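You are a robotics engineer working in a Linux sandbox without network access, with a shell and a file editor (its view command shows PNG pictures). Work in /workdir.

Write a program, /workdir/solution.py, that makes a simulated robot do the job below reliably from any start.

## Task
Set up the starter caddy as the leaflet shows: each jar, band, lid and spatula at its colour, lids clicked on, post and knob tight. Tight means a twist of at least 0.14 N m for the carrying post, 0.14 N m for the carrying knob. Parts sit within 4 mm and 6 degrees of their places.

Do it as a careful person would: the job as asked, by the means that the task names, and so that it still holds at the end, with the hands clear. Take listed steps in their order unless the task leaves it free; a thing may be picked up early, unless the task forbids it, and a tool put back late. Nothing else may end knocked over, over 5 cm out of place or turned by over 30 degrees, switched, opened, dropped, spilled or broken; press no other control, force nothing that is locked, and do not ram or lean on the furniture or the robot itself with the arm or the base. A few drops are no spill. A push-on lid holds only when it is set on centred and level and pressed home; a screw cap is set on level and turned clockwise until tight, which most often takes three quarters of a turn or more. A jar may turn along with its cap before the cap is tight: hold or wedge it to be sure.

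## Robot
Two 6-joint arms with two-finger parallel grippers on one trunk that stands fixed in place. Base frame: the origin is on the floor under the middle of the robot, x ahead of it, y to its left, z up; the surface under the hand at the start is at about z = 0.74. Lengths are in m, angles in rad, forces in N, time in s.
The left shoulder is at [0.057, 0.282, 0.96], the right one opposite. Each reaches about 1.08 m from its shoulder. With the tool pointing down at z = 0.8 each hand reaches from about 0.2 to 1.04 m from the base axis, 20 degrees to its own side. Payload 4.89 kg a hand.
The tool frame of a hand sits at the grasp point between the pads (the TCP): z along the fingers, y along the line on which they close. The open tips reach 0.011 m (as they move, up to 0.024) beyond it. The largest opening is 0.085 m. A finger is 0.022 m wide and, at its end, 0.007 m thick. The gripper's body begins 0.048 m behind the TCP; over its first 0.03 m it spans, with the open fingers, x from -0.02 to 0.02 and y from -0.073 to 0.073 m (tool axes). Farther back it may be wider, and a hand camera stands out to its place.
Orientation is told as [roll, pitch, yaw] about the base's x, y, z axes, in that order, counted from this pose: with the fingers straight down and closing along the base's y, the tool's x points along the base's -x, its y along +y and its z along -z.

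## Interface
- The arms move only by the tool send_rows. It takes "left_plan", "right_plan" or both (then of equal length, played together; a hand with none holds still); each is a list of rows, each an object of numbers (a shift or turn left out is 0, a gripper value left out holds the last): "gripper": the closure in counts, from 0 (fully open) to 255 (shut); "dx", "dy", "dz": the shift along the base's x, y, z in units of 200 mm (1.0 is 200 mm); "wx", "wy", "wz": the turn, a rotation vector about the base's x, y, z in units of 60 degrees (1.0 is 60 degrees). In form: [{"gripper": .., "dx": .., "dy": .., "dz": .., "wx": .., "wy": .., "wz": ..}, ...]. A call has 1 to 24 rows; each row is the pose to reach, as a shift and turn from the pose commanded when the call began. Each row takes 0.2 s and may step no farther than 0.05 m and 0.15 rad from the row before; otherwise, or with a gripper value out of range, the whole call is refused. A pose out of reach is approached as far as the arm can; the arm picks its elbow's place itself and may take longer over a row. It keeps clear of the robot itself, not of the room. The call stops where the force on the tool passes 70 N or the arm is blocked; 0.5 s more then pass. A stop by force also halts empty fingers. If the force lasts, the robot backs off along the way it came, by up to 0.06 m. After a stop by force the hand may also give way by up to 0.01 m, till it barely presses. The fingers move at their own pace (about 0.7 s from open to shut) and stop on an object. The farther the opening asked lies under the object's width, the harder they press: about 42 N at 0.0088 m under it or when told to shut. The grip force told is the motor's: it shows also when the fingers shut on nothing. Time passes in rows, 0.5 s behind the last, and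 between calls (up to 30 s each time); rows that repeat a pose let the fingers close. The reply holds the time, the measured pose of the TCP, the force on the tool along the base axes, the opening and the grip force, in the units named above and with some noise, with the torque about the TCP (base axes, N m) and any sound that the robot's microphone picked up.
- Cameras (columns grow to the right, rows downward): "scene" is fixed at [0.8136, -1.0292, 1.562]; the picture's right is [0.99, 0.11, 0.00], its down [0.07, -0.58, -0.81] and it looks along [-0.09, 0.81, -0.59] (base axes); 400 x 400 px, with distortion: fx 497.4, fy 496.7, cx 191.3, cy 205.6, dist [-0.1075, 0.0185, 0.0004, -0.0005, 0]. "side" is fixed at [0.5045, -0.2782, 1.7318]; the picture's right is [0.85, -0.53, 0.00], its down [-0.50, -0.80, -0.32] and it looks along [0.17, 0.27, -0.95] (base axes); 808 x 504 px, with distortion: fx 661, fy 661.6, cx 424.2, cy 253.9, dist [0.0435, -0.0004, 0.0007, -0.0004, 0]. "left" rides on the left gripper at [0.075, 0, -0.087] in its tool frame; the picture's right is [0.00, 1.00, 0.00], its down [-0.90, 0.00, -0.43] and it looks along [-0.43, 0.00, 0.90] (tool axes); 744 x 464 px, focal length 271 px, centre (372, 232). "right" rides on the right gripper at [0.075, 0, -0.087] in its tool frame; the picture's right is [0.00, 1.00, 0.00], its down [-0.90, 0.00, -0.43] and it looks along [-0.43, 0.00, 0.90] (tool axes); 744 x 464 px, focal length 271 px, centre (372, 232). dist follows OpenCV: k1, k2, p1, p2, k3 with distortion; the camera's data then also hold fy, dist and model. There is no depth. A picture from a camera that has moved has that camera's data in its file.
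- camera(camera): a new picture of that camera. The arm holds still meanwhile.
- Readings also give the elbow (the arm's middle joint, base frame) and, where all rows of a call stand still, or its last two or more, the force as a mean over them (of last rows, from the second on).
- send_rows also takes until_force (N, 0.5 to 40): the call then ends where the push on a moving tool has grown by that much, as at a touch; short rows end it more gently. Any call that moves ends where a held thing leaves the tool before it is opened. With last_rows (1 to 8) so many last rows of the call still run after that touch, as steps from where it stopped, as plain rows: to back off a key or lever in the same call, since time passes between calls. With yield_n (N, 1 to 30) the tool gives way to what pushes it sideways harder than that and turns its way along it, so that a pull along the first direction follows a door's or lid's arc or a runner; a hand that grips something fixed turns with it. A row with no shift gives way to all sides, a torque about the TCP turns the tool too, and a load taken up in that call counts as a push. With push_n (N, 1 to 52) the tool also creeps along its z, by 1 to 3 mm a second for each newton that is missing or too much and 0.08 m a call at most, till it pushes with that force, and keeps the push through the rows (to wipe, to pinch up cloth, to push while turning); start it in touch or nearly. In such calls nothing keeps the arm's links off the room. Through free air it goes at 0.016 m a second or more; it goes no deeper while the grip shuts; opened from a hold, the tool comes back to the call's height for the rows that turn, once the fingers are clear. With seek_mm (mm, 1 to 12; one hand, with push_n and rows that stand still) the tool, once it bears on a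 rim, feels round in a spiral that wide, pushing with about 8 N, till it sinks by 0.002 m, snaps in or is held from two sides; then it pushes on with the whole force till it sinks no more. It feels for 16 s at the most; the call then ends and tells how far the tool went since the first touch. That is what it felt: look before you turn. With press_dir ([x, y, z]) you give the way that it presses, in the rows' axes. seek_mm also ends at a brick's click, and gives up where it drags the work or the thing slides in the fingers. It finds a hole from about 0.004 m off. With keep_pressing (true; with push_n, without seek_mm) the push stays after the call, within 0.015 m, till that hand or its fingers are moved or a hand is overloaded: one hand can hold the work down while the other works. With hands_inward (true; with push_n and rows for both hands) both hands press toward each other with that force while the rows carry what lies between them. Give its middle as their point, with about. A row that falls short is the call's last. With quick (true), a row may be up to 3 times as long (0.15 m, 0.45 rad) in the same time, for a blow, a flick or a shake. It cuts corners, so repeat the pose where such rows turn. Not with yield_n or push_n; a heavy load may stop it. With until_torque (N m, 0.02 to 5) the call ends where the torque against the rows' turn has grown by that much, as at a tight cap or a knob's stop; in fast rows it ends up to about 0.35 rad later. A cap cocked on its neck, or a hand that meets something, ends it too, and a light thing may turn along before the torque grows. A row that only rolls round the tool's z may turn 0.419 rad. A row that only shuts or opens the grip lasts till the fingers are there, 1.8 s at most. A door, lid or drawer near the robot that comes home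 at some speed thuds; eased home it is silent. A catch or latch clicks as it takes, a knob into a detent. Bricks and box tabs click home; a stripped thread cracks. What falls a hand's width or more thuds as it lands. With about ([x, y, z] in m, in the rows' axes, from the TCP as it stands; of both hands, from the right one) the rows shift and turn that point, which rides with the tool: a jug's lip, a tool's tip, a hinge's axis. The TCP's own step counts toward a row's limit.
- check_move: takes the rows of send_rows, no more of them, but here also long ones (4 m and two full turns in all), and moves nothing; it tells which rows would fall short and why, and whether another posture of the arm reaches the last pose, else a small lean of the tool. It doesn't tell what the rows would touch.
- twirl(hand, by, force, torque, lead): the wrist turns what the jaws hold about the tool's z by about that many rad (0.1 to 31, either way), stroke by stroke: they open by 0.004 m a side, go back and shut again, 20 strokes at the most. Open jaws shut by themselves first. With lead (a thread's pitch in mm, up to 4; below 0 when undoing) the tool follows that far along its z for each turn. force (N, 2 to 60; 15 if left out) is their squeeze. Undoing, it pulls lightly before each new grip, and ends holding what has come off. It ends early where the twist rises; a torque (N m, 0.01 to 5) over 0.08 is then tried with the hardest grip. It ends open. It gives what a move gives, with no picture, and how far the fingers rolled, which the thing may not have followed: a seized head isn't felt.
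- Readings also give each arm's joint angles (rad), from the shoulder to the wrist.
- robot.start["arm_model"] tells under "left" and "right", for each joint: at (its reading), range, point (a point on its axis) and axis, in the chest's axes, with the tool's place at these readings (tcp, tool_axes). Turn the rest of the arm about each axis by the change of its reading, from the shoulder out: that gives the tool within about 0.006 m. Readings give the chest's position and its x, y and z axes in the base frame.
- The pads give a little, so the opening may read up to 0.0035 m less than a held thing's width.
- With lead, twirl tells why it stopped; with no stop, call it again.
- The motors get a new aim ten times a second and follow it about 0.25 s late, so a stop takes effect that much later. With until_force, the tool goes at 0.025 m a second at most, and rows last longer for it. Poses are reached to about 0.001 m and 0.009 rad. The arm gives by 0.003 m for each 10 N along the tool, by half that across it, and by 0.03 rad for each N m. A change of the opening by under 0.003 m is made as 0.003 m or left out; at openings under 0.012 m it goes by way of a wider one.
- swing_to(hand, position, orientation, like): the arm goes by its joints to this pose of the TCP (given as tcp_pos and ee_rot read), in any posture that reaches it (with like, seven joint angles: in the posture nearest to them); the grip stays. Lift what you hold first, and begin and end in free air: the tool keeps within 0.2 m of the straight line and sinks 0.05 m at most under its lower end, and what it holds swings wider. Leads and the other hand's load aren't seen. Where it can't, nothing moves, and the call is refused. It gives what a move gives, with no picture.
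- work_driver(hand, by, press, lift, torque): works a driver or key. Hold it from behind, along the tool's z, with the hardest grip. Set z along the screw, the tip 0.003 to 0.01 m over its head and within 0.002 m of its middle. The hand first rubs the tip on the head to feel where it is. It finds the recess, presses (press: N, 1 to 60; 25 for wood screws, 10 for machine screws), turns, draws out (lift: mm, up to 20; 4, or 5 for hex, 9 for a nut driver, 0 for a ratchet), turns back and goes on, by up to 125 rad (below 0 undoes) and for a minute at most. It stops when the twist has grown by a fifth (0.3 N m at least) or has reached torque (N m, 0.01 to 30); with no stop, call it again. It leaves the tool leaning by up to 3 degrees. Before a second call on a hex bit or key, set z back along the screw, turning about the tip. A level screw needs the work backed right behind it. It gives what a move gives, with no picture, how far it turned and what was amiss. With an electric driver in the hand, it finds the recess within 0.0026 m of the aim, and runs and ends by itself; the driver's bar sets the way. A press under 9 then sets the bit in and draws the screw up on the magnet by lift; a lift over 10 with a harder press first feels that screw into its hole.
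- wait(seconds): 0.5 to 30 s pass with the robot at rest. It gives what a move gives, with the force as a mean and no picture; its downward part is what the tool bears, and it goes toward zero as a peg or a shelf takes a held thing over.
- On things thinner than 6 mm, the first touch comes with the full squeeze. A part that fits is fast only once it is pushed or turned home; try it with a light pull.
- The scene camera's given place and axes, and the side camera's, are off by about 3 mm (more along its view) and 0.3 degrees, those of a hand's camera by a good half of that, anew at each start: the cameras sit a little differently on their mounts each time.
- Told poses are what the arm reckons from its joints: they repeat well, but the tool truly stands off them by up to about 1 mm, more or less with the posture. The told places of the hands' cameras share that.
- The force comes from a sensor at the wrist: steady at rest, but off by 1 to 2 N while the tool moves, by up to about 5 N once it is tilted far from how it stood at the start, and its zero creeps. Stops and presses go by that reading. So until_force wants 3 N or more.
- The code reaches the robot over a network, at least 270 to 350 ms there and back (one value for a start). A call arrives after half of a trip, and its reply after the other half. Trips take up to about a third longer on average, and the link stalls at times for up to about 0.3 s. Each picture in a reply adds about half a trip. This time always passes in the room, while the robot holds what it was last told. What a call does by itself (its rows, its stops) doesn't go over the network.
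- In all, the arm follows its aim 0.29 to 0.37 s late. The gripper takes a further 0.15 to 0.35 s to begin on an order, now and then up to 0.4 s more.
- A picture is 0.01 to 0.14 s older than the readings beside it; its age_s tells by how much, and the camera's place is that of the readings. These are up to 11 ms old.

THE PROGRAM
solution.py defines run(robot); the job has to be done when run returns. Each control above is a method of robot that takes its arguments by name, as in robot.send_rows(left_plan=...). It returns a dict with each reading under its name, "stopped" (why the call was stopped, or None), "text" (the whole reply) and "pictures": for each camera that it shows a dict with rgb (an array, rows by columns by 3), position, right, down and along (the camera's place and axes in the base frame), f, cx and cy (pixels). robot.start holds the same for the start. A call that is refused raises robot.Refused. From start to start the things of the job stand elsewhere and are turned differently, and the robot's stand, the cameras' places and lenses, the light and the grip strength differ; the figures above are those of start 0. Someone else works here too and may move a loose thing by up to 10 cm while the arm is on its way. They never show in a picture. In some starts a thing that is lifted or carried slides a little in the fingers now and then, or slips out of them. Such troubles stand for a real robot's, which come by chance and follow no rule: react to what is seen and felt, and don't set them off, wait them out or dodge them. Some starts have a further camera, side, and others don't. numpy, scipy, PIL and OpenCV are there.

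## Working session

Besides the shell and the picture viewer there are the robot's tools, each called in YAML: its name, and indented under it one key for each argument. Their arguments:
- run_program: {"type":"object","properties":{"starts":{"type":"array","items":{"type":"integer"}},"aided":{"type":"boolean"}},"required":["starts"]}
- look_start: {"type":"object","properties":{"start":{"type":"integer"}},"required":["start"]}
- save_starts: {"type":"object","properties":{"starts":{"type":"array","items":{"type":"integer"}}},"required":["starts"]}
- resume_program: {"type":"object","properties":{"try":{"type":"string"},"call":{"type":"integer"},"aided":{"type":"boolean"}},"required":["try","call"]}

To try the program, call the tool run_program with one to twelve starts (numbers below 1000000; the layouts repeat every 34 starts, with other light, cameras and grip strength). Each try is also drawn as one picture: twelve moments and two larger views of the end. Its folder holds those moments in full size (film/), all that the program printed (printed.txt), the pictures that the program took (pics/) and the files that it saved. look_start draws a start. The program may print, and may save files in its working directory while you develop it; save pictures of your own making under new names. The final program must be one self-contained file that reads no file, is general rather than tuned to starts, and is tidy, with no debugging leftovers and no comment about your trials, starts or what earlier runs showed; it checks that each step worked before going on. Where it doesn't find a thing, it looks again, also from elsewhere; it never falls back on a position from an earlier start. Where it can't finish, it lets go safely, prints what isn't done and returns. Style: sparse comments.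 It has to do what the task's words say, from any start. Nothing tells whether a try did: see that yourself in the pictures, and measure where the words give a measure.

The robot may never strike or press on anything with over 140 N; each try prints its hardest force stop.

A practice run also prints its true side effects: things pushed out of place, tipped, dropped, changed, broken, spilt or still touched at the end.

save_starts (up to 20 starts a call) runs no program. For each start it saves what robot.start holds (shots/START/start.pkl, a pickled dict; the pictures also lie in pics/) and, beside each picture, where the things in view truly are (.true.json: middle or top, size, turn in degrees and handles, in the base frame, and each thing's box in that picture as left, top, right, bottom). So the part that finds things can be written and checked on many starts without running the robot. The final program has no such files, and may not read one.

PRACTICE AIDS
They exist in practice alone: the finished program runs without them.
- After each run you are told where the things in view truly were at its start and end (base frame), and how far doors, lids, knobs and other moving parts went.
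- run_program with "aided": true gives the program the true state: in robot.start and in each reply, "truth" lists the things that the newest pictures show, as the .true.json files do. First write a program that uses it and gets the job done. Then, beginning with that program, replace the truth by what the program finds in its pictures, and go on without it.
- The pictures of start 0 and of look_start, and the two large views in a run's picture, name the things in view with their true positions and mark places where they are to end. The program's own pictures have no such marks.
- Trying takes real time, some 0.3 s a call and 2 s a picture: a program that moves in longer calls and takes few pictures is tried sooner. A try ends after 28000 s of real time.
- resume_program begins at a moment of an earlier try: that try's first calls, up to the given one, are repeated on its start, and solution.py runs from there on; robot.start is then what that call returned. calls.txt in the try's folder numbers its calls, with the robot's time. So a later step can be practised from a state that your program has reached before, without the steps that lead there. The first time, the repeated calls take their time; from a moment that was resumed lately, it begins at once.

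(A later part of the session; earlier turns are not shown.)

```bash
cd /workdir; cat src/20_view.py src/25_outline.py
```

```text
# ---------------------------------------------------------------- pictures

def camera_pose(picture):
    u, _, v = np.linalg.svd(np.array([picture[k] for k in ("right", "down", "along")], float).T)
    return Pose(picture["position"], u @ v)


class View:
    """One picture of a hand camera, with soft masks for the colours of the kit."""

    def __init__(self, picture, arm):
        self.arm, self.tool, self.opening, self.told = arm, arm.tool, arm.opening, camera_pose(picture)
        self.f, self.centre = picture["f"], vec(picture["cx"], picture["cy"]) - 0.5
        self.rgb = picture["rgb"]
        self.size = np.array(self.rgb.shape[1::-1])
        self.free = np.ones(self.rgb.shape[:2], np.uint8)
        self._blank_fingers()
        image = cv2.GaussianBlur(self.rgb.astype(np.float32), (0, 0), 0.6) + 4
        white = self._white(image)
        self.masks = self._masks(image / white)
        self.linear = cv2.GaussianBlur(((self.rgb.astype(np.float32) + 10) / (white + 6)) ** 2.3, (0, 0), 0.6)

    @property
    def pose(self):
        return self.told.nudged(self.arm.mount)

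    def _blank_fingers(self):
        fingers = finger_spheres(self.opening)
        groups = [fingers[side::2][a:b] for side in (0, 1) for a, b in ((0, 12), (12, 20), (20, 28), (28, 36))]
        for group in groups + [PALM]:
            corners = group[:, None, :3] + np.vstack([np.eye(3), -np.eye(3)]) * group[:, None, 3:] * 1.25
            self.blank(self.pose.inverse().apply(self.tool.apply(corners.reshape(-1, 3))))
        self.free = cv2.erode(self.free, np.ones((5, 5), np.uint8), borderValue=0)

    def without(self, things):
        """The same picture with these things blanked out."""
        view = copy.copy(self)
        view.free = self.free.copy()
        for thing in things:
            for corners in thing.corners(3 * MM):
                local = self.pose.inverse().apply(thing.pose.apply(corners))
                if local[:, 2].max() > 0.02:
                    view.blank(local)
        return view

    def blank(self, local):
        if local[:, 2].min() < 0.01:
            front, behind = local[local[:, 2] >= 0.01, None], local[local[:, 2] < 0.01]
            cuts = front + (behind - front) * ((0.01 - front[..., 2:]) / (behind - front)[..., 2:])
            local = np.vstack([front[:, 0], cuts.reshape(-1, 3)])
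        pixels = self.centre + self.f * local[:, :2] / local[:, 2:]
        cv2.fillConvexPoly(self.free, cv2.convexHull(np.round(pixels).astype(np.int32)), 0)

    def _white(self, image):
        pixels = image[::5, ::5][self.free[::5, ::5] > 0]
        plain = pixels[(np.ptp(pixels, axis=1) < 0.3 * pixels.max(1)) & (pixels.max(1) < 255)]
        if len(plain) > 500:
            light = plain.sum(1)
            self.arm.whites.append(np.median(plain[light >= np.percentile(light, 60)], 0))
        return np.median(self.arm.whites or [(190, 190, 190)], 0).astype(np.float32)

    @staticmethod
    def _masks(image):
        r, g, b = np.log(image).transpose(2, 0, 1)
        x, y = (r - g) / 2 ** 0.5, (r + g - 2 * b) / 6 ** 0.5
        hue, vivid, light = np.degrees(np.arctan2(y, x)) % 360, np.hypot(x, y), image.max(2)

        def near(middle, inner, outer):
            return ramp(np.abs(hue - middle), outer, inner)

        masks = {"red": near(32, 10, 16) * ramp(vivid, 0.42, 0.58),
                 "yellow": near(83, 8, 12) * ramp(vivid, 0.48, 0.68),
                 "green": near(165, 22, 35) * ramp(vivid, 0.17, 0.3),
                 "blue": near(245, 14, 24) * ramp(vivid, 0.25, 0.42),
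                 "wood": near(65, 6, 11) * ramp(vivid, 0.2, 0.32) * ramp(vivid, 0.85, 0.68) * ramp(light, 0.3, 0.5),
                 "brown": near(44, 22, 34) * ramp(vivid, 0.05, 0.11) * ramp(vivid, 0.8, 0.65) * ramp(light, 0.8, 0.62),
                 "dough": near(72, 14, 24) * ramp(vivid, 0.03, 0.08) * ramp(vivid, 0.5, 0.38) * ramp(light, 0.4, 0.55),
                 "plain": ramp(vivid, 0.24, 0.14) * ramp(light, 0.35, 0.55),
                 "dark": ramp(light, 0.55, 0.38)}
        grey = ramp(vivid, 0.3, 0.2) * ramp(light, 0.2, 0.3)
        fine = cv2.GaussianBlur(np.abs(cv2.GaussianBlur(g, (0, 0), 0.7) - cv2.GaussianBlur(g, (0, 0), 2.0)), (0, 0), 1.2)
        masks["metal"] = ramp(fine, 0.006, 0.022) * grey * ramp(cv2.blur(masks["plain"], (13, 13)), 0.55, 0.8)
        masks["bare"] = masks["plain"] * ramp(fine, 0.035, 0.01)
        return {name: (mask * 255).astype(np.uint8) for name, mask in masks.items()}

    def project(self, points, pose=None):
        pose = pose or self.pose
        local = (points - pose.p) @ pose.R
        return self.centre + self.f * local[..., :2] / np.maximum(local[..., 2:], 1e-4)

    def rays(self, pixels):
        flat = (pixels - self.centre) / self.f
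        return unit(np.concatenate([flat, np.ones_like(flat[..., :1])], -1)) @ self.pose.R.T

    def on_level(self, pixels, height):
        rays, eye = self.rays(pixels), self.pose.p
        return eye + rays * ((height - eye[2]) / np.minimum(rays[..., 2:], -1e-3))

    def cells(self, pixels):
        index = np.clip(pixels + 0.5, 0, self.size - 1).astype(np.int32)
        return index[..., 1], index[..., 0]

    def mask_at(self, name, pixels):
        return self.masks[name][self.cells(pixels)] / np.float32(255)

    def open_at(self, pixels):
        return self.free[self.cells(pixels)] > 0

    def sample(self, pixels):
        pixels = pixels.astype(np.float32)
        return cv2.remap(self.linear, pixels[..., 0], pixels[..., 1], cv2.INTER_CUBIC, borderMode=cv2.BORDER_REPLICATE)


# ---------------------------------------------------------------- outlines
# A tracer takes the eye in a thing's own frame and gives points on an edge, the edge's direction,
# the way outward and a weight for each point.

def spaced(count):
    return (np.arange(count) + 0.5) / count * 2 - 1


def radial(angle):
    return np.stack([np.cos(angle), np.sin(angle), np.zeros_like(angle)], -1)


def tangent_angle(eye, radius):
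    return np.arccos(np.minimum(1, radius / length(eye[:, None, :2])))


def ring(radius, height, part="all", at=(0, 0), count=16, span=1.0):
    """A circle; of a cylinder's "foot" or "top" only the arc that lies on its silhouette."""
    centre = vec(*at, height)

    def trace(eye):
        eye = eye - centre
        middle, half = heading(eye)[:, None], np.full((len(eye), 1), math.pi)
        if part != "all":
            near = (eye[:, None, 2] > 0) == (part == "foot")
            half = np.where(near, tangent_angle(eye, radius), math.pi - tangent_angle(eye, radius))
            middle = np.where(near, middle, middle + math.pi)
        out = radial(middle + half * span * spaced(count))
        return centre + radius * out, np.cross(Z, out), out, np.minimum(1, half) * np.ones(count)
    return trace


def sides(radius, low, high, count=6):
    heights = np.tile((low + high + (high - low) * spaced(count)) / 2, 2)

    def trace(eye):
        half = tangent_angle(eye, radius)
        out = radial(heading(eye)[:, None] + half * np.repeat((-1, 1), count))
        return radius * out + heights[:, None] * Z, Z + 0 * out, out, np.minimum(1, half) * np.ones(2 * count)
    return trace


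def barrel(profile, count=24):
    """The silhouette of a convex solid of revolution with (radius, height) rows."""
    radii, heights = np.array(profile).T
    angles = math.pi * spaced(count)[:, None]

    def trace(eye):
        points = heights.mean() * Z
        sight = unit(points - eye)[:, None]
        first = unit(np.cross(sight, Z + 1e-3 * X))
        out = first * np.cos(angles) + np.cross(sight, first) * np.sin(angles)
        for _ in range(2):
            best = np.argmax(length(out[..., None, :2]) * radii + out[..., 2:] * heights, -1)
            points = radial(heading(out)) * radii[best][..., None] + heights[best][..., None] * Z
            sight = unit(points - eye[:, None])
            out = unit(out - sight * dot(out, sight)[..., None])
        return points, np.cross(out, sight), out, np.ones(out.shape[:2])
    return trace


def creases(rows, flat=False):
    """Rows of a point, its edge's direction and the two faces that meet there; shown where one of them faces the eye."""
    points, along, first, second = np.array(rows).transpose(1, 0, 2)

    def trace(eye):
        back = eye[:, None] - points
        shown = ((dot(back, first) > 0) != (dot(back, second) > 0)) | flat
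        out = (first + second) * (1, 1, not flat)
        return points + 0 * back, along + 0 * back, out + 0 * back, shown * (1.0 if flat else 2.0)
    return trace


def block(low, high, counts, flat=False, span=0.8):
    """The silhouette of a box, with `counts` points on the edges along x, y and z; `flat` for a printed patch."""
    middle, half = (vec(*low) + high) / 2, (vec(*high) - low) / 2
    rows = []
    for axis in range(3):
        along, first, second = np.roll(np.eye(3), -axis, 0)
        for a, b in itertools.product((-1, 1), repeat=2):
            if not flat or a * first[2] + b * second[2] > 0:
                rows += [(middle + half * (along * t * span + a * first + b * second), along, a * first, b * second)
                         for t in spaced(counts[axis])]
    return creases(rows, flat)


def plate(first, last, count):
    """The silhouette of a straight edge of a plate and of its mirror images in x and y."""
    first, last = vec(*first), vec(*last)
    along = unit(last - first)
    return creases([np.array([(first + last + t * (last - first)) / 2, along, np.cross(Y, along), Y]) * (*corner, 1)
                    for corner in itertools.product((-1, 1), repeat=2) for t in spaced(count)])


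def under_dial(tracer, radius=0.019, height=0.104):
    """Leaves out what a disc higher up the axis covers."""
    def trace(eye):
        points, along, out, weight = tracer(eye)
        back = eye[:, None] - points
        share = (height - points[..., 2]) / np.maximum(back[..., 2], 1e-6)
        return points, along, out, weight * (length((points + share[..., None] * back)[..., :2]) > radius)
    return trace


def spots(*points):
    points = np.array(points, float)
    return lambda eye: (points + 0 * eye[:, None], *np.zeros((2, len(eye), len(points), 3)),
                        np.ones((len(eye), len(points))))


def on_axis(low, high, count=5):
    return spots(*np.linspace(low, high, count)[:, None] * Z)


class Outline:
    """Edges with one colour inside and, if given, another outside; the same colour twice marks a filled area.

    The weight counts in searching; only exact outlines count in measuring."""

    def __init__(self, tracers, inside, outside=None, weight=1.0, exact=True):
        self.tracers, self.inside, self.outside, self.weight = tracers, inside, outside, weight
        self.filled = inside is not None and inside == outside
        self.exact = exact and not self.filled

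    def edges(self, poses, eye):
        local = np.atleast_2d(poses.inverse().apply(eye))
        points, along, out, weight = (np.concatenate(a, 1) for a in zip(*(trace(local) for trace in self.tracers)))
        normal = unit(np.cross(along, points - local[:, None]))
        normal *= np.sign(dot(normal, out))[..., None]
        return poses.apply(points), normal @ np.swapaxes(poses.R, -1, -2), weight

    def contrast(self, view, inner, outer):
        if self.inside is None and self.outside is None:
            first, second = view.linear[view.cells(inner)], view.linear[view.cells(outer)]
            return ramp(length(first - second) / length(first + second), 0.03, 0.15)
        first = view.mask_at(self.inside, inner) if self.inside else 1 - view.mask_at(self.outside, inner)
        return first * (view.mask_at(self.outside, outer) if self.outside else 1 - view.mask_at(self.inside, outer))


def likeness(outlines, poses, views, gap=2.5 * MM, hidden=None, unseen=0.13):
    """How well the pictures agree with a thing at each of the poses, from 0 to 1."""
    score = 0
    for outline in outlines:
        total, seen = 0.15 * unseen, 0.15
        for view in views if outline.weight else ():
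            points, normal, weight = outline.edges(poses, view.pose.p)
            inner, outer = view.project(points - gap * normal), view.project(points + gap * normal)
            weight = weight * view.open_at(inner) * view.open_at(outer)
            if hidden:
                weight = weight * ~hidden(points, view.pose.p)
            total = total + (weight * outline.contrast(view, inner, outer)).mean(1)
            seen = seen + weight.mean(1)
        score = score + outline.weight * np.log(total / seen)
    return np.exp(score / sum(outline.weight for outline in outlines))


class Marks:
    """Edges found in one picture within `reach` pixels of where a thing's outlines should lie."""

    def __init__(self, outlines, pose, view, reach, hidden=None):
        self.view, self.expected = view, 0
        found = [np.zeros((0, 7))]
        for outline in outlines:
            if outline.exact:
                points, normal, weight = (a[0] for a in outline.edges(pose, view.pose.p))
                keep = (weight > 0.3) & view.open_at(view.project(points))
                if hidden and keep.any():
                    keep[keep] = ~hidden(points[keep], view.pose.p)
                if keep.any():
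                    self.expected += keep.sum()
                    found.append(self._search(outline, points[keep], normal[keep], reach))
        found = np.vstack(found)
        self.points, self.pixels, self.across = pose.inverse().apply(found[:, :3]), found[:, 3:5], found[:, 5:]

    def _search(self, outline, points, normal, reach):
        view = self.view
        centres, across = view.project(points), unit((normal @ view.pose.R)[:, :2])
        steps = np.arange(-reach - 1.5, reach + 1.6, 0.5)
        line = centres[:, None] + across[:, None] * steps[:, None]
        beside = (across[:, ::-1] * (1, -1))[:, None]
        colour = sum(view.sample(line + k * beside) for k in (-1, 0, 1)) / 3
        strength = length(colour[:, 3:] - colour[:, :-3]) / np.sqrt(np.abs(colour.mean((1, 2)))[:, None] + 0.01)
        steps, line = (steps[3:] + steps[:-3])[1:-1] / 2, (line[:, 3:] + line[:, :-3])[:, 1:-1] / 2
        before, middle, after = strength[:, :-2], strength[:, 1:-1], strength[:, 2:]
        gate = np.maximum(*(outline.contrast(view, line - k * across[:, None], line + k * across[:, None])
                            for k in (1.3, 2.5)))
        good = (middle >= before) & (middle > after) & (middle > 0.05) & (gate > 0.25) & view.open_at(line)
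        merit = good * middle * gate / (1 + (steps / reach) ** 2)
        rows = np.flatnonzero(merit.max(1) > 0)
        best = rows, merit[rows].argmax(1)
        offset = steps[best[1]] + 0.25 * (after - before)[best] / (2 * middle - before - after)[best]
        return np.hstack([points[rows], centres[rows] + across[rows] * offset[:, None], across[rows]])

    def residuals(self, pose, camera=None):
        return dot(self.view.project(pose.apply(self.points), camera) - self.pixels, self.across)


def fit(outlines, pose, views, spread, hidden=None, pivot=None, reaches=(5, 3, 2)):
    """Moves a pose onto the edges in the pictures, by about `spread` in the axes of `pivot`.

    Also gives the share of the outline that was found."""
    pivot, local = (pivot, pivot.inverse() @ pose) if pivot else (pose, Pose(np.zeros(3)))
    x, cameras = np.zeros(6), [view.pose for view in views]

    def residuals(y):
        moved = pivot.nudged(y) @ local
        return np.concatenate([np.zeros(0)] + [m.residuals(moved, camera) for m, camera in zip(marks, cameras)])

    for reach in reaches:
        marks = [Marks(outlines, pivot.nudged(x) @ local, view, reach, hidden) for view in views]
        x = adjust(residuals, spread, x, reach / 3)
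    return pivot.nudged(x) @ local, np.exp(-0.7 * residuals(x) ** 2).sum() / max(12, sum(m.expected for m in marks))


def calibrate(arm, outlines, pose, views):
    """Finds how a hand's camera really sits on its mount, from pictures of the base taken all round."""
    spread = vec(0.02, 0.02, 0, 0, 0, 0.1, 0.002, 0.002, 0.002, 0.004, 0.004, 0.004)
    x = np.concatenate([np.zeros(6), arm.mount])
    for reach in (8, 6, 3, 2, 2):
        marks = [Marks(outlines, pose.nudged(x[:6]), view, reach) for view in views]
        x = adjust(lambda y: np.concatenate([m.residuals(pose.nudged(y[:6]), m.view.told.nudged(y[6:])) for m in marks]),
                   spread, x, reach / 3)
        arm.mount = x[6:]
    return pose.nudged(x[:6])
```

```bash
cd /workdir; cat src/35_find.py src/40_world.py
```

```text
# ---------------------------------------------------------------- finding things

WORK_AREA = vec(0.2, -0.62), vec(1.2, 0.62)
ON_TABLE = vec(0.01, 0.01, 0, 0, 0, 0.1)


def grid(low, high, step, height=TABLE):
    xs, ys = np.arange(low[0], high[0] + 1e-6, step), np.arange(low[1], high[1] + 1e-6, step)
    return np.stack([*np.meshgrid(xs, ys), np.full((len(ys), len(xs)), height)], -1)


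def square(middle, half):
    return middle[:2] - half, middle[:2] + half


def coverage(views, mask, points):
    """How much the pictures show of one colour at these points."""
    total, seen = 0, 0.5
    for view in views:
        pixels = view.project(points)
        shown = view.open_at(pixels)
        total, seen = total + shown * view.mask_at(mask, pixels), seen + shown
    return total / seen


def promising(views, mask, area, height, size, step, most, allowed=None):
    """The places at one height where a patch of a colour and size stands out most."""
    cells = grid(*area, step, height)
    share, wide = coverage(views, mask, cells), int(size / step) // 2 * 2 + 1
    share = (cv2.blur(share, (wide, wide)) - 0.7 * cv2.blur(share, (2 * wide + 5, 2 * wide + 5))).ravel()
    cells = cells.reshape(-1, 3)[np.argsort(-share)[:min((share > 0.02).sum(), 8 * most)]]
    return (cells[allowed(cells)] if allowed else cells)[:most]


def crossed(places, rotations, anchor=0.0):
    """Every rotation at every place, which lies on the thing's axis at the height `anchor`."""
    rotations = np.tile(rotations, (len(places), 1, 1)).reshape(-1, 3, 3)
    return Pose(np.repeat(places, len(rotations) // max(1, len(places)), 0) - anchor * rotations[:, :, 2], rotations)


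def scores_of(outlines, poses, views, gap=2.5 * MM):
    chunks = [likeness(outlines, poses[k:k + 2000], views, gap) for k in range(0, len(poses.p) if views else 0, 2000)]
    return np.concatenate(chunks) if chunks else np.zeros(len(poses.p))


def best_of(outlines, poses, views, gap=2.5 * MM):
    scores = scores_of(outlines, poses, views, gap)
    return (poses[scores.argmax()], scores.max()) if len(scores) else (None, 0.0)


def around(pose, span, step, turns=(0.0,), anchor=0.0):
    middle = pose.apply(anchor * Z)
    return crossed(grid(middle - span, middle + span, step, middle[2]).reshape(-1, 3), spin(np.array(turns)) @ pose.R, anchor)


def seeing(views, points):
    return [view for view in views if view.open_at(view.project(np.atleast_2d(points))).any()]


def find_base(base, views, area=WORK_AREA):
    places = promising(views, "wood", area, TABLE + BASE_TOP, 0.17, 8 * MM, 60) - BASE_TOP * Z
    pose, score = best_of(base.outlines, crossed(places, spin(np.arange(0, 360, 5) * DEG)), views, 5 * MM)
    if pose:
        pose, score = best_of(base.outlines, around(pose, 8 * MM, 2 * MM, np.arange(-4, 5) * DEG), views)
    return pose, score


def find_standing(part, views, area, allowed=None, floor=TABLE, axes=np.eye(3)):
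    mask, anchor, size = part.clue
    places = promising(views, mask, area, floor + anchor, size, 3 * MM if size < 0.02 else 4 * MM, 900, allowed)
    pose, score = best_of(part.outlines, crossed(places, axes, anchor), seeing(views, places))
    return best_of(part.outlines, around(pose, 3 * MM, 1.5 * MM), views) if pose else (None, 0.0)


def find_stems(part, views, area, room):
    """The likeliest poses of the thermometer on the table, best first; `room` gives the distance to other things."""
    outlines, spheres, found = part.outlines + STEM_ON_TABLE, part.spheres(), []
    for height, slope in ((0.0095, 9.3 * DEG), (0.0158, 2.5 * DEG)):
        places = promising(views, "metal", area, TABLE + height, 0.004, 3 * MM, 900, lambda at: room(at) > 0)
        chosen = seeing(views, places)
        poses = crossed(places, spin(np.arange(0, 360, 6) * DEG) @ turn((math.pi / 2 - slope) * Y), 0.05)
        poses = poses[np.argsort(-scores_of(STEM_ON_TABLE[:1], poses, chosen))[:5000]]
        poses = poses[(room(poses.apply(spheres[:, :3])) - spheres[:, 3]).min(1, initial=1) > -3 * MM]
        scores = scores_of(outlines, poses, chosen)
        for _ in range(6):
            if scores.max(initial=0) > 0:
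                pose = poses[scores.argmax()]
                scores[(length(poses.p - pose.p) < 0.015) & (poses.R[:, :, 2] @ pose.R[:, 2] > 0.95)] = 0
                for span, step, wide in ((9 * MM, 3 * MM, 3 * DEG), (2 * MM, MM, DEG)):
                    pose, score = best_of(outlines, around(pose, span, step, np.arange(-2, 3) * wide, 0.05), chosen, 1.5 * MM)
                found.append((score, pose))
    return [pose for _, pose in sorted(found, key=lambda row: -row[0])]


def directions(step):
    """Rotations that point z every way, about `step` apart, with y level."""
    rows = [spin(math.pi * spaced(math.ceil(2 * math.pi * math.sin(tilt) / step))) @ turn(tilt * Y)
            for tilt in np.arange(step / 2, math.pi, step)]
    return np.concatenate(rows)


def unrest(part, poses, room):
    """How far each pose is from one in which the part rests on something, without being in the table."""
    spheres = part.spheres()
    centres = poses.apply(spheres[:, :3])
    over_table = centres[..., 2] - TABLE - spheres[:, 3]
    gaps = np.maximum(0, np.minimum(room(centres) - spheres[:, 3], over_table))
    beside = (centres - centres.mean(1, keepdims=True)) @ radial(math.pi * spaced(8)).T
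    return np.maximum((gaps[..., None] + 0.5 * np.maximum(0, -beside)).min(1).max(1), -over_table.min(1))


def find_anyhow(part, views, area, room):
    """The likeliest poses of a part that may lie or lean in any way; `room` gives the distance to other things."""
    mask, anchor, size = part.clue
    step, random = 4 * MM, np.random.default_rng(0)
    cells = np.stack([grid(*area, step, height) for height in TABLE + np.arange(0.003, 0.14, step)])
    share, wide = coverage(views, mask, cells), round(size / step) // 2 * 2 + 1
    share = uniform_filter(share, wide, mode="nearest") - 0.7 * uniform_filter(share, 2 * wide + 5, mode="nearest")
    peaks = (share == maximum_filter(share, 7)) & (share > 0.03)
    peaks = cells[peaks][np.argsort(-share[peaks])[:6]]
    rotations = directions(12 * DEG if size > 0.02 else 8 * DEG)
    if part.kind == "spatula":
        rotations = np.concatenate([rotations @ spin(roll * DEG) for roll in (30, 90, 150)])
    starts, shift = [], max(3 * MM, size / 7)
    for peak in peaks:
        poses = crossed(peak + shift * np.vstack([np.zeros(3), np.eye(3), -np.eye(3)]), rotations, anchor)
        poses = poses[unrest(part, poses, room) < 0.01]
        scores = scores_of(part.outlines, poses, seeing(views, peak), max(2 * MM, size / 10))
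        for _ in range(3 if len(scores) else 0):
            starts.append((scores.max(), poses[scores.argmax()]))
            scores[poses.R[:, :, 2] @ starts[-1][1].R[:, 2] > 0.85] = 0
    found = []
    for _, pose in sorted(starts, key=lambda row: -row[0])[:6]:
        for scale in (1.5, 1, 1, 0.7, 0.5, 0.35, 0.25, 0.15):
            jitter = random.normal(size=(400, 6)) * scale * np.linspace(0, 1, 400)[:, None]
            poses = pose @ Pose(anchor * Z + jitter[:, :3] * shift, turn(jitter[:, 3:] * 10 * DEG)) @ Pose(-anchor * Z)
            scores = scores_of(part.outlines, poses, views, max(1.5 * MM, scale * size / 15))
            pose = poses[np.argmax(scores * ramp(unrest(part, poses, room), 0.04, 0.003))]
        found.append(pose)
    return found


def fit_held(part, pose, view, doubt, hidden):
    """The pose of a part in the fingers, in which it may have slid down or turned; `doubt` is that of its place across."""
    pads, rock = view.tool @ Pose(0.008 * Z), 0.02 if part.kind == "spatula" else 0.002
    best, quality = fit(part.outlines, pose, [view], vec(doubt, 0.0005, 0.0003, rock, 0.002, 0), hidden, pads)
    guesses = [(down, 0, vec(max(doubt, 0.001), 0.0005, 0.002, rock, 0.004, 0)) for down in (0.002, 0.0045, 0.007, 0.011)]
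    guesses += [(down, angle * DEG, vec(0.0015, 0.0005, 0.002, rock, 0.04, 0))
                for angle in (-3, 3, -7, 7, -12, 12, -18, 18) for down in (0.0, 0.004, 0.008)]

    def unlikely(down, angle):
        return 0.04 + 8 * abs(down) + 0.1 * (abs(angle) > DEG) + 0.6 * abs(angle)

    for down, angle, spread in guesses:
        if quality + unlikely(down, angle) < 0.95:
            start = (pads.nudged(vec(0, 0, 0, 0, angle, 0)) @ pads.inverse() @ pose).shifted(-down * Z)
            moved, share = fit(part.outlines, start, [view], spread, hidden, pads)
            share -= unlikely(moved.p[2] - pose.p[2], length(turn_between(pose.R, moved.R)))
            if share > quality:
                best, quality = moved, share
    return best, quality


def raised_points(views):
    """Textured spots that two pictures agree on, in space."""
    sift, features = cv2.SIFT_create(1200, contrastThreshold=0.02), []
    for view in views:
        keys, looks = sift.detectAndCompute(cv2.cvtColor(view.rgb, cv2.COLOR_RGB2GRAY), view.free)
        if len(keys) > 10:
            features.append((view.pose.p, view.rays(np.array([key.pt for key in keys])), unit(np.sqrt(looks))))
    points = [np.zeros((0, 3))]
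    for (eye, rays, looks), (other_eye, other_rays, other_looks) in itertools.combinations(features, 2):
        apart = other_eye - eye
        alike = (np.abs(unit(np.cross(rays, apart)) @ other_rays.T) < 0.012) * (looks @ other_looks.T)
        match, best = alike.argmax(1), alike.max(1)
        alike[np.arange(len(match)), match] = 0
        cos = dot(rays, other_rays[match])
        depth = (rays @ apart - cos * (other_rays[match] @ apart)) / (1 - cos ** 2 + 1e-9)
        good = (best > 0.88) & (1 - best < 0.7 * (1 - alike.max(1))) & (cos < 0.99) & (depth > 0.08)
        points.append((eye + rays * depth[:, None])[good])
    points = np.vstack(points)
    return points[(points[:, 2] > TABLE + 0.035) & (points[:, 2] < TABLE + 0.3)]


def leaning_plane(points, headings):
    """The leaflet's plane with the most points on it (x along its foot, y up its face), and those points' x."""
    backward = radial(headings)
    depth = backward @ points.T - (points[:, 2] - TABLE) * math.tan(LEAN_OF_LEAFLETS)
    votes = np.array([np.histogram(row, 500, (0, 2))[0] for row in depth], np.float32)
    way, step = np.unravel_index(cv2.blur(votes, (3, 1)).argmax(), votes.shape)
    plane = Pose(backward[way] * (step + 0.5) * 0.004 + TABLE * Z,
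                 spin(headings[way] - math.pi / 2) @ turn((math.pi / 2 - LEAN_OF_LEAFLETS) * X))

    def moved(x):
        return Pose(plane.p + x[0] * backward[way], spin(x[1]) @ plane.R)

    plane = moved(adjust(lambda x: moved(x).inverse().apply(points)[:, 2] / MM, vec(0.02, 0.03), np.zeros(2), 4, 5))
    local = plane.inverse().apply(points)
    return plane @ Pose(0.1515 * Y), local[np.abs(local[:, 2]) < 0.006, 0]


def find_leaflets(views):
    """The caddy's leaflet, placed by its coloured top view, and any other that stands in line with it."""
    points = raised_points(views)
    plane, spread = leaning_plane(points, np.arange(-90, 91) * DEG)
    if len(spread) < 25:
        return []
    first = make_leaflet()
    first.pose, _ = best_of(first.outlines, plane @ Pose(np.outer(np.median(spread) + np.arange(-0.2, 0.2, 0.002), X)), views)
    leaflets, local = [first], first.pose.inverse().apply(points)
    for side in (-1, 1):
        beside = points[(side * local[:, 0] > 0.24) & (np.abs(local[:, 2]) < 0.15)]
        plane, spread = leaning_plane(beside, heading(-first.pose.R[:, 2]) + np.arange(-12, 13) * DEG)
        if len(spread) >= 8:
            leaflets.append(make_leaflet())
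            leaflets[-1].pose = plane @ Pose((np.sort(spread * side)[1] + 0.17) * side * X)
    return leaflets


# ---------------------------------------------------------------- what stands where

STICKS = ("post", "spatula", "pen", "thermometer")
THREAD_TURNS, PITCH = {"post": 3, "knob": 6}, 1.25 * MM
HOVER = 0.012
LIKELY, SURE = 0.33, 0.45


def tilt_of(pose):
    return np.arccos(np.clip(pose.R[..., 2, 2], -1, 1))


def upright(pose):
    return tilt_of(pose) < 9 * DEG


class Seat:
    """Where a part's foot goes on the base, and how far it sinks in to get there."""

    def __init__(self, at, floor, mouth):
        self.place, self.depth = vec(*at, floor), mouth - floor


class World:
    def __init__(self):
        self.base, self.rack = make_base(), make_rack()
        self.post, self.knob, self.pen, self.thermometer = make_post(), make_knob(), make_pen(), make_thermometer()
        self.jars, self.bands, self.lids, self.spatulas = (
            [make(colour) for colour in COLOURS] for make in (make_jar, make_band, make_lid, make_spatula))
        self.steps = [[self.post], [self.knob], self.jars, self.bands, self.lids, self.spatulas, [self.pen, self.thermometer]]
        self.parts = sum(self.steps, [])
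        self.scenery, self.seated, self.homes, self.last_seen = [], {}, {}, {}
        self.heard = ""
        self.seats = {self.post: Seat((0, 0), 0.0315, 0.0405), self.knob: Seat((0, 0), 0.1608, 0.1655),
                      self.pen: Seat(PEN_HOLE, FLOOR_OF_HOLES, BASE_TOP),
                      self.thermometer: Seat(THERMOMETER_HOLE, FLOOR_OF_HOLES, BASE_TOP)}
        self.needs = {self.knob: self.post}
        for colour, jar, band, lid, spatula in zip(COLOURS, self.jars, self.bands, self.lids, self.spatulas):
            well = CORNERS[colour] * WELL
            self.seats[jar] = Seat(well, FLOOR_OF_WELLS, BASE_TOP)
            self.seats[band] = Seat(well, FLOOR_OF_WELLS + 0.04, FLOOR_OF_WELLS + 0.078)
            self.seats[lid] = Seat(well, FLOOR_OF_WELLS + 0.0663, FLOOR_OF_WELLS + 0.078)
            self.seats[spatula] = Seat(CORNERS[colour] * SPATULA_HOLE, FLOOR_OF_HOLES, BASE_TOP)
            self.needs.update({band: jar, lid: band})

    def goal(self, part):
        return self.base.pose @ Pose(self.seats[part].place)

    def in_place(self, part):
        local = self.goal(part).inverse() @ part.pose
        thread = THREAD_TURNS.get(part.kind, 0) * PITCH
        return (length(local.p[:2]) < 0.004 and -0.004 - thread < local.p[2] < 0.004 and upright(local)
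                and (part.kind != "spatula" or abs(local.R[1, 0]) < math.sin(4 * DEG)))

    def put(self, part, pose):
        part.pose = pose
        self.homes.setdefault(part, pose)
        self.seated.pop(part, None)
        if self.in_place(part):
            self.seated[part] = self.base.pose.inverse() @ pose

    def lose(self, part):
        if part.pose:
            self.last_seen[part] = part.middle
        self.seated.pop(part, None)
        if part is not self.base:
            part.pose = None

    def set_base(self, pose):
        self.base.pose = pose
        for part, local in self.seated.items():
            part.pose = pose @ local

    def things(self, skip=()):
        return [thing for thing in [self.base, self.rack, *self.parts, *self.scenery] if thing.pose and thing not in skip]

    def loose(self, skip=()):
        return [part for part in self.parts if part.pose and part not in self.seated and part not in skip]

    def distance(self, points, skip=(), within=0.1):
        """How far each point is from the nearest thing, up to `within`."""
        flat = points.reshape(-1, 3)
        best = np.broadcast_to(within, points.shape[:-1]).flatten()
        low, high = (flat - best[:, None]).min(0, initial=9), (flat + best[:, None]).max(0, initial=-9)
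        for thing in self.things(skip):
            if (thing.pose.p + thing.extent > low).all() and (thing.pose.p - thing.extent < high).all():
                near = np.flatnonzero(length(flat - thing.pose.p) < thing.extent + best)
                best[near] = np.minimum(best[near], thing.distance(flat[near]))
        return best.reshape(points.shape[:-1])

    def gap(self, part, poses, skip=()):
        """The distance between other things and a part at each of the poses."""
        spheres = part.spheres()
        return (self.distance(poses.apply(spheres[:, :3]), (part, *skip), 0.05) - spheres[:, 3]).min(-1)

    def floor(self, points):
        """The height of the table, base or rack at these points."""
        level = points * (1, 1, 0) + (TABLE + 0.01) * Z
        return TABLE + np.maximum(BASE_TOP * (self.base.distance(level) < 0.006), RACK_TOP * (self.rack.distance(level) < 0.006))

    def lift_for(self, part):
        """How far a part has to rise to be clear of what it stands in or beside."""
        lifts = np.arange(HOVER, 0.075, 0.002)
        return lifts[np.minimum(self.gap(part, part.pose.shifted(np.outer(lifts, Z))), 0.009).argmax()]

    def neighbour(self, part, within):
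        """The loose part that is nearest to this one as it is lifted."""
        spheres = part.spheres()
        points = part.pose.shifted(0.005 * Z).apply(spheres[:, :3])
        gaps = {other: (other.distance(points) - spheres[:, 3]).min() for other in self.loose((part,))}
        return min((other for other in gaps if gaps[other] < within), key=gaps.get, default=None)

    def resting_places(self, part):
        """Poses, each with its depth, in which a part can be left for a new grasp."""
        if part in self.homes and self.rack.distance(self.homes[part].p + MM * Z) < 0:
            yield self.homes[part], RACK_TOP - FLOOR_OF_HOLES
        hull = cv2.convexHull(np.float32([home.p[:2] for home in self.homes.values()]))
        cells = np.array([cell for cell in grid(*WORK_AREA, 0.015).reshape(-1, 3)
                          if cv2.pointPolygonTest(hull, tuple(map(float, cell[:2])), True) > 0.015]).reshape(-1, 3)
        room = self.distance(cells + 0.01 * Z, (part,), 0.15)
        for _ in range(4 if len(cells) else 0):
            spot = cells[room.argmax()]
            room[length(cells - spot) < 0.1] = 0
            poses = [Pose(spot)] if part.kind in ("post", "knob", "jar", "band", "lid") else []
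            if not poses or part.pose.R[2, 2] < -0.3:
                slope, height = (9.3 * DEG, 0.0103) if part is self.thermometer else (0, part.solids[0][0])
                axes = spin(math.pi * spaced(8)) @ turn((math.pi / 2 - slope) * Y) @ spin(math.pi / 2)
                poses += [Pose(spot + height * Z - part.height / 2 * R[:, 2], R) for R in axes]
            yield from ((pose, 0.0) for pose in poses if self.gap(part, pose) > 0.012)

    def places_to_look(self, part):
        """Where a part was last seen, then spots all over the table in order of their distance from there."""
        known = np.array([pose.p for pose in (self.base.pose, self.rack.pose, *self.homes.values())])
        first = self.last_seen.get(part, known[0]) * (1, 1, 0) + TABLE * Z
        cells = grid(*WORK_AREA, 0.2).reshape(-1, 3)
        cells = cells[(length(cells[:, None] - known).min(1) < 0.15) & (self.distance(cells + 0.1 * Z, self.parts) > 0)]
        spots = np.vstack([first, cells[np.argsort(length(cells - first))]])
        return spots + np.outer(self.floor(spots) - TABLE + 0.015, Z)

    def hiding(self, *skip):
        """A test for points that other things hide from an eye."""
        def hidden(points, eye):
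            steps = np.minimum.outer(np.arange(0.004, 0.2, 0.006), length(eye - points))
            return (self.distance(points + steps[..., None] * unit(eye - points), (*skip, *self.bands), 0.01) < 0.0015).any(0)
        return hidden

    def vacant(self, part, margin=0.002):
        return lambda places: self.distance(places, (part,), 0.05) > margin

    def rivals(self, part):
        """Things that could be taken for this part."""
        rivals = [other for other in self.things((part,)) if other.clue and other.clue[0] == part.clue[0]] + self.scenery
        if part.colour:
            rivals.append(make_box(self.base.pose @ Pose((*CORNERS[part.colour] * LABEL, BASE_TOP)), LABEL_SIZE, 0))
        return rivals + [self.rack] * (part.clue[0] == "brown")

    def refine(self, part, pose, views, spread=None):
        """Fits a part to the pictures, as far as the way it rests leaves it free."""
        if spread is None and upright(pose):
            lean = 0.04 if part is self.thermometer else 0.005 * (part.kind in STICKS)
            spread = vec(0.003, 0.003, 0, lean, lean, 0.05 * (part.kind == "spatula"))
        pivot = pose if upright(pose) else Pose(pose.apply(part.height / 2 * Z))
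        return fit(part.outlines, pose, seeing(views, pose.apply(np.outer((0, 0.5, 1), Z) * part.height)),
                   vec(0.003, 0.003, 0.001, 0.03, 0.03, 0.05) if spread is None else spread, self.hiding(part), pivot)

    def merit(self, part, pose, views, unseen=0.13):
        lying = part is self.thermometer and pose.p[2] < TABLE + 0.02 and not upright(pose)
        outlines = [outline for outline in part.outlines if outline.exact or outline.filled] + (STEM_ON_TABLE if lying else [])
        gap = (1.5 if part.kind in STICKS else 2.5) * MM
        return likeness(outlines, Pose.stack([pose]), views, gap, self.hiding(part), unseen)[0]

    def holes(self, part):
        """Every pose in which the part could stand in or on something made for its kind."""
        if part.kind in ("band", "lid"):
            height = self.seats[part].place[2] - FLOOR_OF_WELLS
            return [jar.pose @ Pose(height * Z) for jar in self.jars if jar.pose]
        sunk = THREAD_TURNS.get(part.kind, 0) * PITCH
        return [self.goal(other).shifted(-down * Z) for other in self.parts if other.kind == part.kind for down in {0, sunk}]

    def in_rack(self, part, views):
        slots = self.rack.pose @ Pose(grid((-0.002, -0.14), (0.002, 0.14), 2 * MM, FLOOR_OF_HOLES).reshape(-1, 3))
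        others = [other.pose.p for other in self.things((part, self.rack))]
        return best_of(part.outlines, slots[length(slots.p[:, None] - others).min(1) > 0.025], views, 2 * MM)

    def search(self, part, views, area):
        """The pose of a part that agrees best with the pictures, and how well."""
        def room(points):
            return self.distance(points, (part,), 0.03)

        cleared = [view.without(self.rivals(part)) for view in views]
        turns = np.arange(0, 180, 6) * DEG if part.kind == "spatula" else (0.0,)
        natural = [best_of(part.outlines, around(pose, 2 * MM, MM, turns), views)[0] for pose in self.holes(part)]
        if part.kind in STICKS:
            natural.append(self.in_rack(part, views)[0])
        if part.kind in ("post", "knob", "jar", "band", "lid"):
            natural += [find_standing(part, cleared, area, self.vacant(part), TABLE + up)[0] for up in (0, BASE_TOP)]
        if part is self.thermometer:
            natural += find_stems(part, [view.without(self.things((part,))) for view in views], area, room)[:3]
        odd = find_anyhow(part, cleared, area, room) if np.prod(area[1] - area[0]) < 0.3 else []
        found = [(0.0, None)]
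        for pose, odds in [(pose, 1.0) for pose in natural if pose] + [(pose, 0.9) for pose in odd]:
            pose, quality = self.refine(part, pose, views, None if odds == 1 else np.repeat((0.003, 0.04), 3))
            odds *= ramp(unrest(part, Pose.stack([pose]), room)[0], 0.015, 0.004)
            odds *= ramp(self.gap(part, pose, (self.base, self.rack, self.post, *self.jars * (part.kind != "jar"))), -0.01, -0.003)
            found.append((odds * self.merit(part, pose, views) ** 0.7 * quality ** 0.3, pose))
            dbg('      cand', len(found), round(odds, 2), round(self.merit(part, pose, views), 2), round(quality, 2), mm(pose.p), round(tilt_of(pose) / DEG))  #DBG
        score, pose = max(found, key=lambda row: row[0])
        if part.kind == "band" and pose and pose.R[2, 2] < 0:
            pose = pose @ Pose(part.height * Z, DOWN)
        return pose, score

    def follow(self, part, views):
        """Finds a standing part that has been moved a little way. True if it was found."""
        pose, score = find_standing(part, views, square(part.pose.p, 0.13), self.vacant(part, 0.6 * part.radius))
        if score > SURE:
            self.put(part, self.refine(part, pose, views)[0])
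        return score > SURE

    def check_loose(self, views, skip):
        """Notices standing parts that are no longer where they were."""
        for part in self.loose(skip):
            if part.kind not in STICKS and upright(part.pose):
                points = part.pose.apply(part.spheres()[:, :3])
                clear = [view for view in views if view.open_at(view.project(points)).all()
                         and not self.hiding(part)(points, view.pose.p).any()]
                if clear and best_of(part.outlines, around(part.pose, 6 * MM, 2 * MM), clear)[1] < 0.15:
                    dbg('    missing', part.name)  #DBG
                    self.follow(part, views)

    def find_rack(self, views):
        tops = [find_standing(part, views, WORK_AREA, self.vacant(part), TABLE + FLOOR_OF_HOLES) for part in self.spatulas]
        tops = np.array([pose.p for pose, score in tops if score > SURE]).reshape(-1, 3)
        lines = [(np.sum(np.abs(np.cross(tops - a, unit(b - a))[:, 2]) < 0.008) + length(b - a), a, unit(b - a))
                 for a, b in itertools.combinations(tops, 2)]
        if not lines:
            return
        _, middle, along = max(lines, key=lambda row: row[0])
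        axes = spin(heading(along) - math.pi / 2)
        if (middle - self.base.pose.p) @ axes[:, 0] < 0:
            axes = spin(math.pi) @ axes
        places = middle - FLOOR_OF_HOLES * Z + np.outer(np.arange(-0.16, 0.16, 0.002), along)
        pose, score = best_of(self.rack.outlines, crossed(places, axes), views)
        if score > 0.2:
            self.rack.pose, _ = self.refine(self.rack, pose, views, ON_TABLE)
            self.fence_off(views)

    def fence_off(self, views):
        """Keeps the arms off the wall behind the leaflet and off the other kit, a row of things that ends in a green cup."""
        rack, cup = self.rack.pose, make_cup()
        cup.pose, score = find_standing(cup, views, square(rack.apply((0.12, 0.1, 0)), 0.085))
        end = rack.inverse().apply(cup.pose.p)[1] - 0.02 if score > LIKELY else 0.17
        back = rack.inverse().apply(self.scenery[0].pose.apply(0.1515 * Y))[1]
        self.scenery += [make_box(rack @ Pose((back + math.copysign(0.55, back)) * Y), (1.5, 0.5), 1.5),
                         make_box(rack @ Pose((0.16, (end - 0.2) / 2, 0)), (0.1, (end + 0.2) / 2), 0.07)] + [cup] * int(score > LIKELY)
        dbg('cup', round(score, 2), round(end, 3))  #DBG

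    def find_parts(self, views):
        for part in [*self.spatulas, self.post, self.pen]:
            pose, score = self.in_rack(part, views)
            dbg('found', part.name, round(score, 2))  #DBG
            if score > SURE:
                self.put(part, self.refine(part, pose, views, ON_TABLE * (1, 1, 0, 0, 0, 0))[0])
        for part in [*self.jars, *self.bands, *self.lids, self.knob]:
            pose, score = find_standing(part, views, WORK_AREA, self.vacant(part, 0.6 * part.radius))
            dbg('found', part.name, round(score, 2))  #DBG
            if score > LIKELY:
                self.put(part, self.refine(part, pose, views)[0])
```

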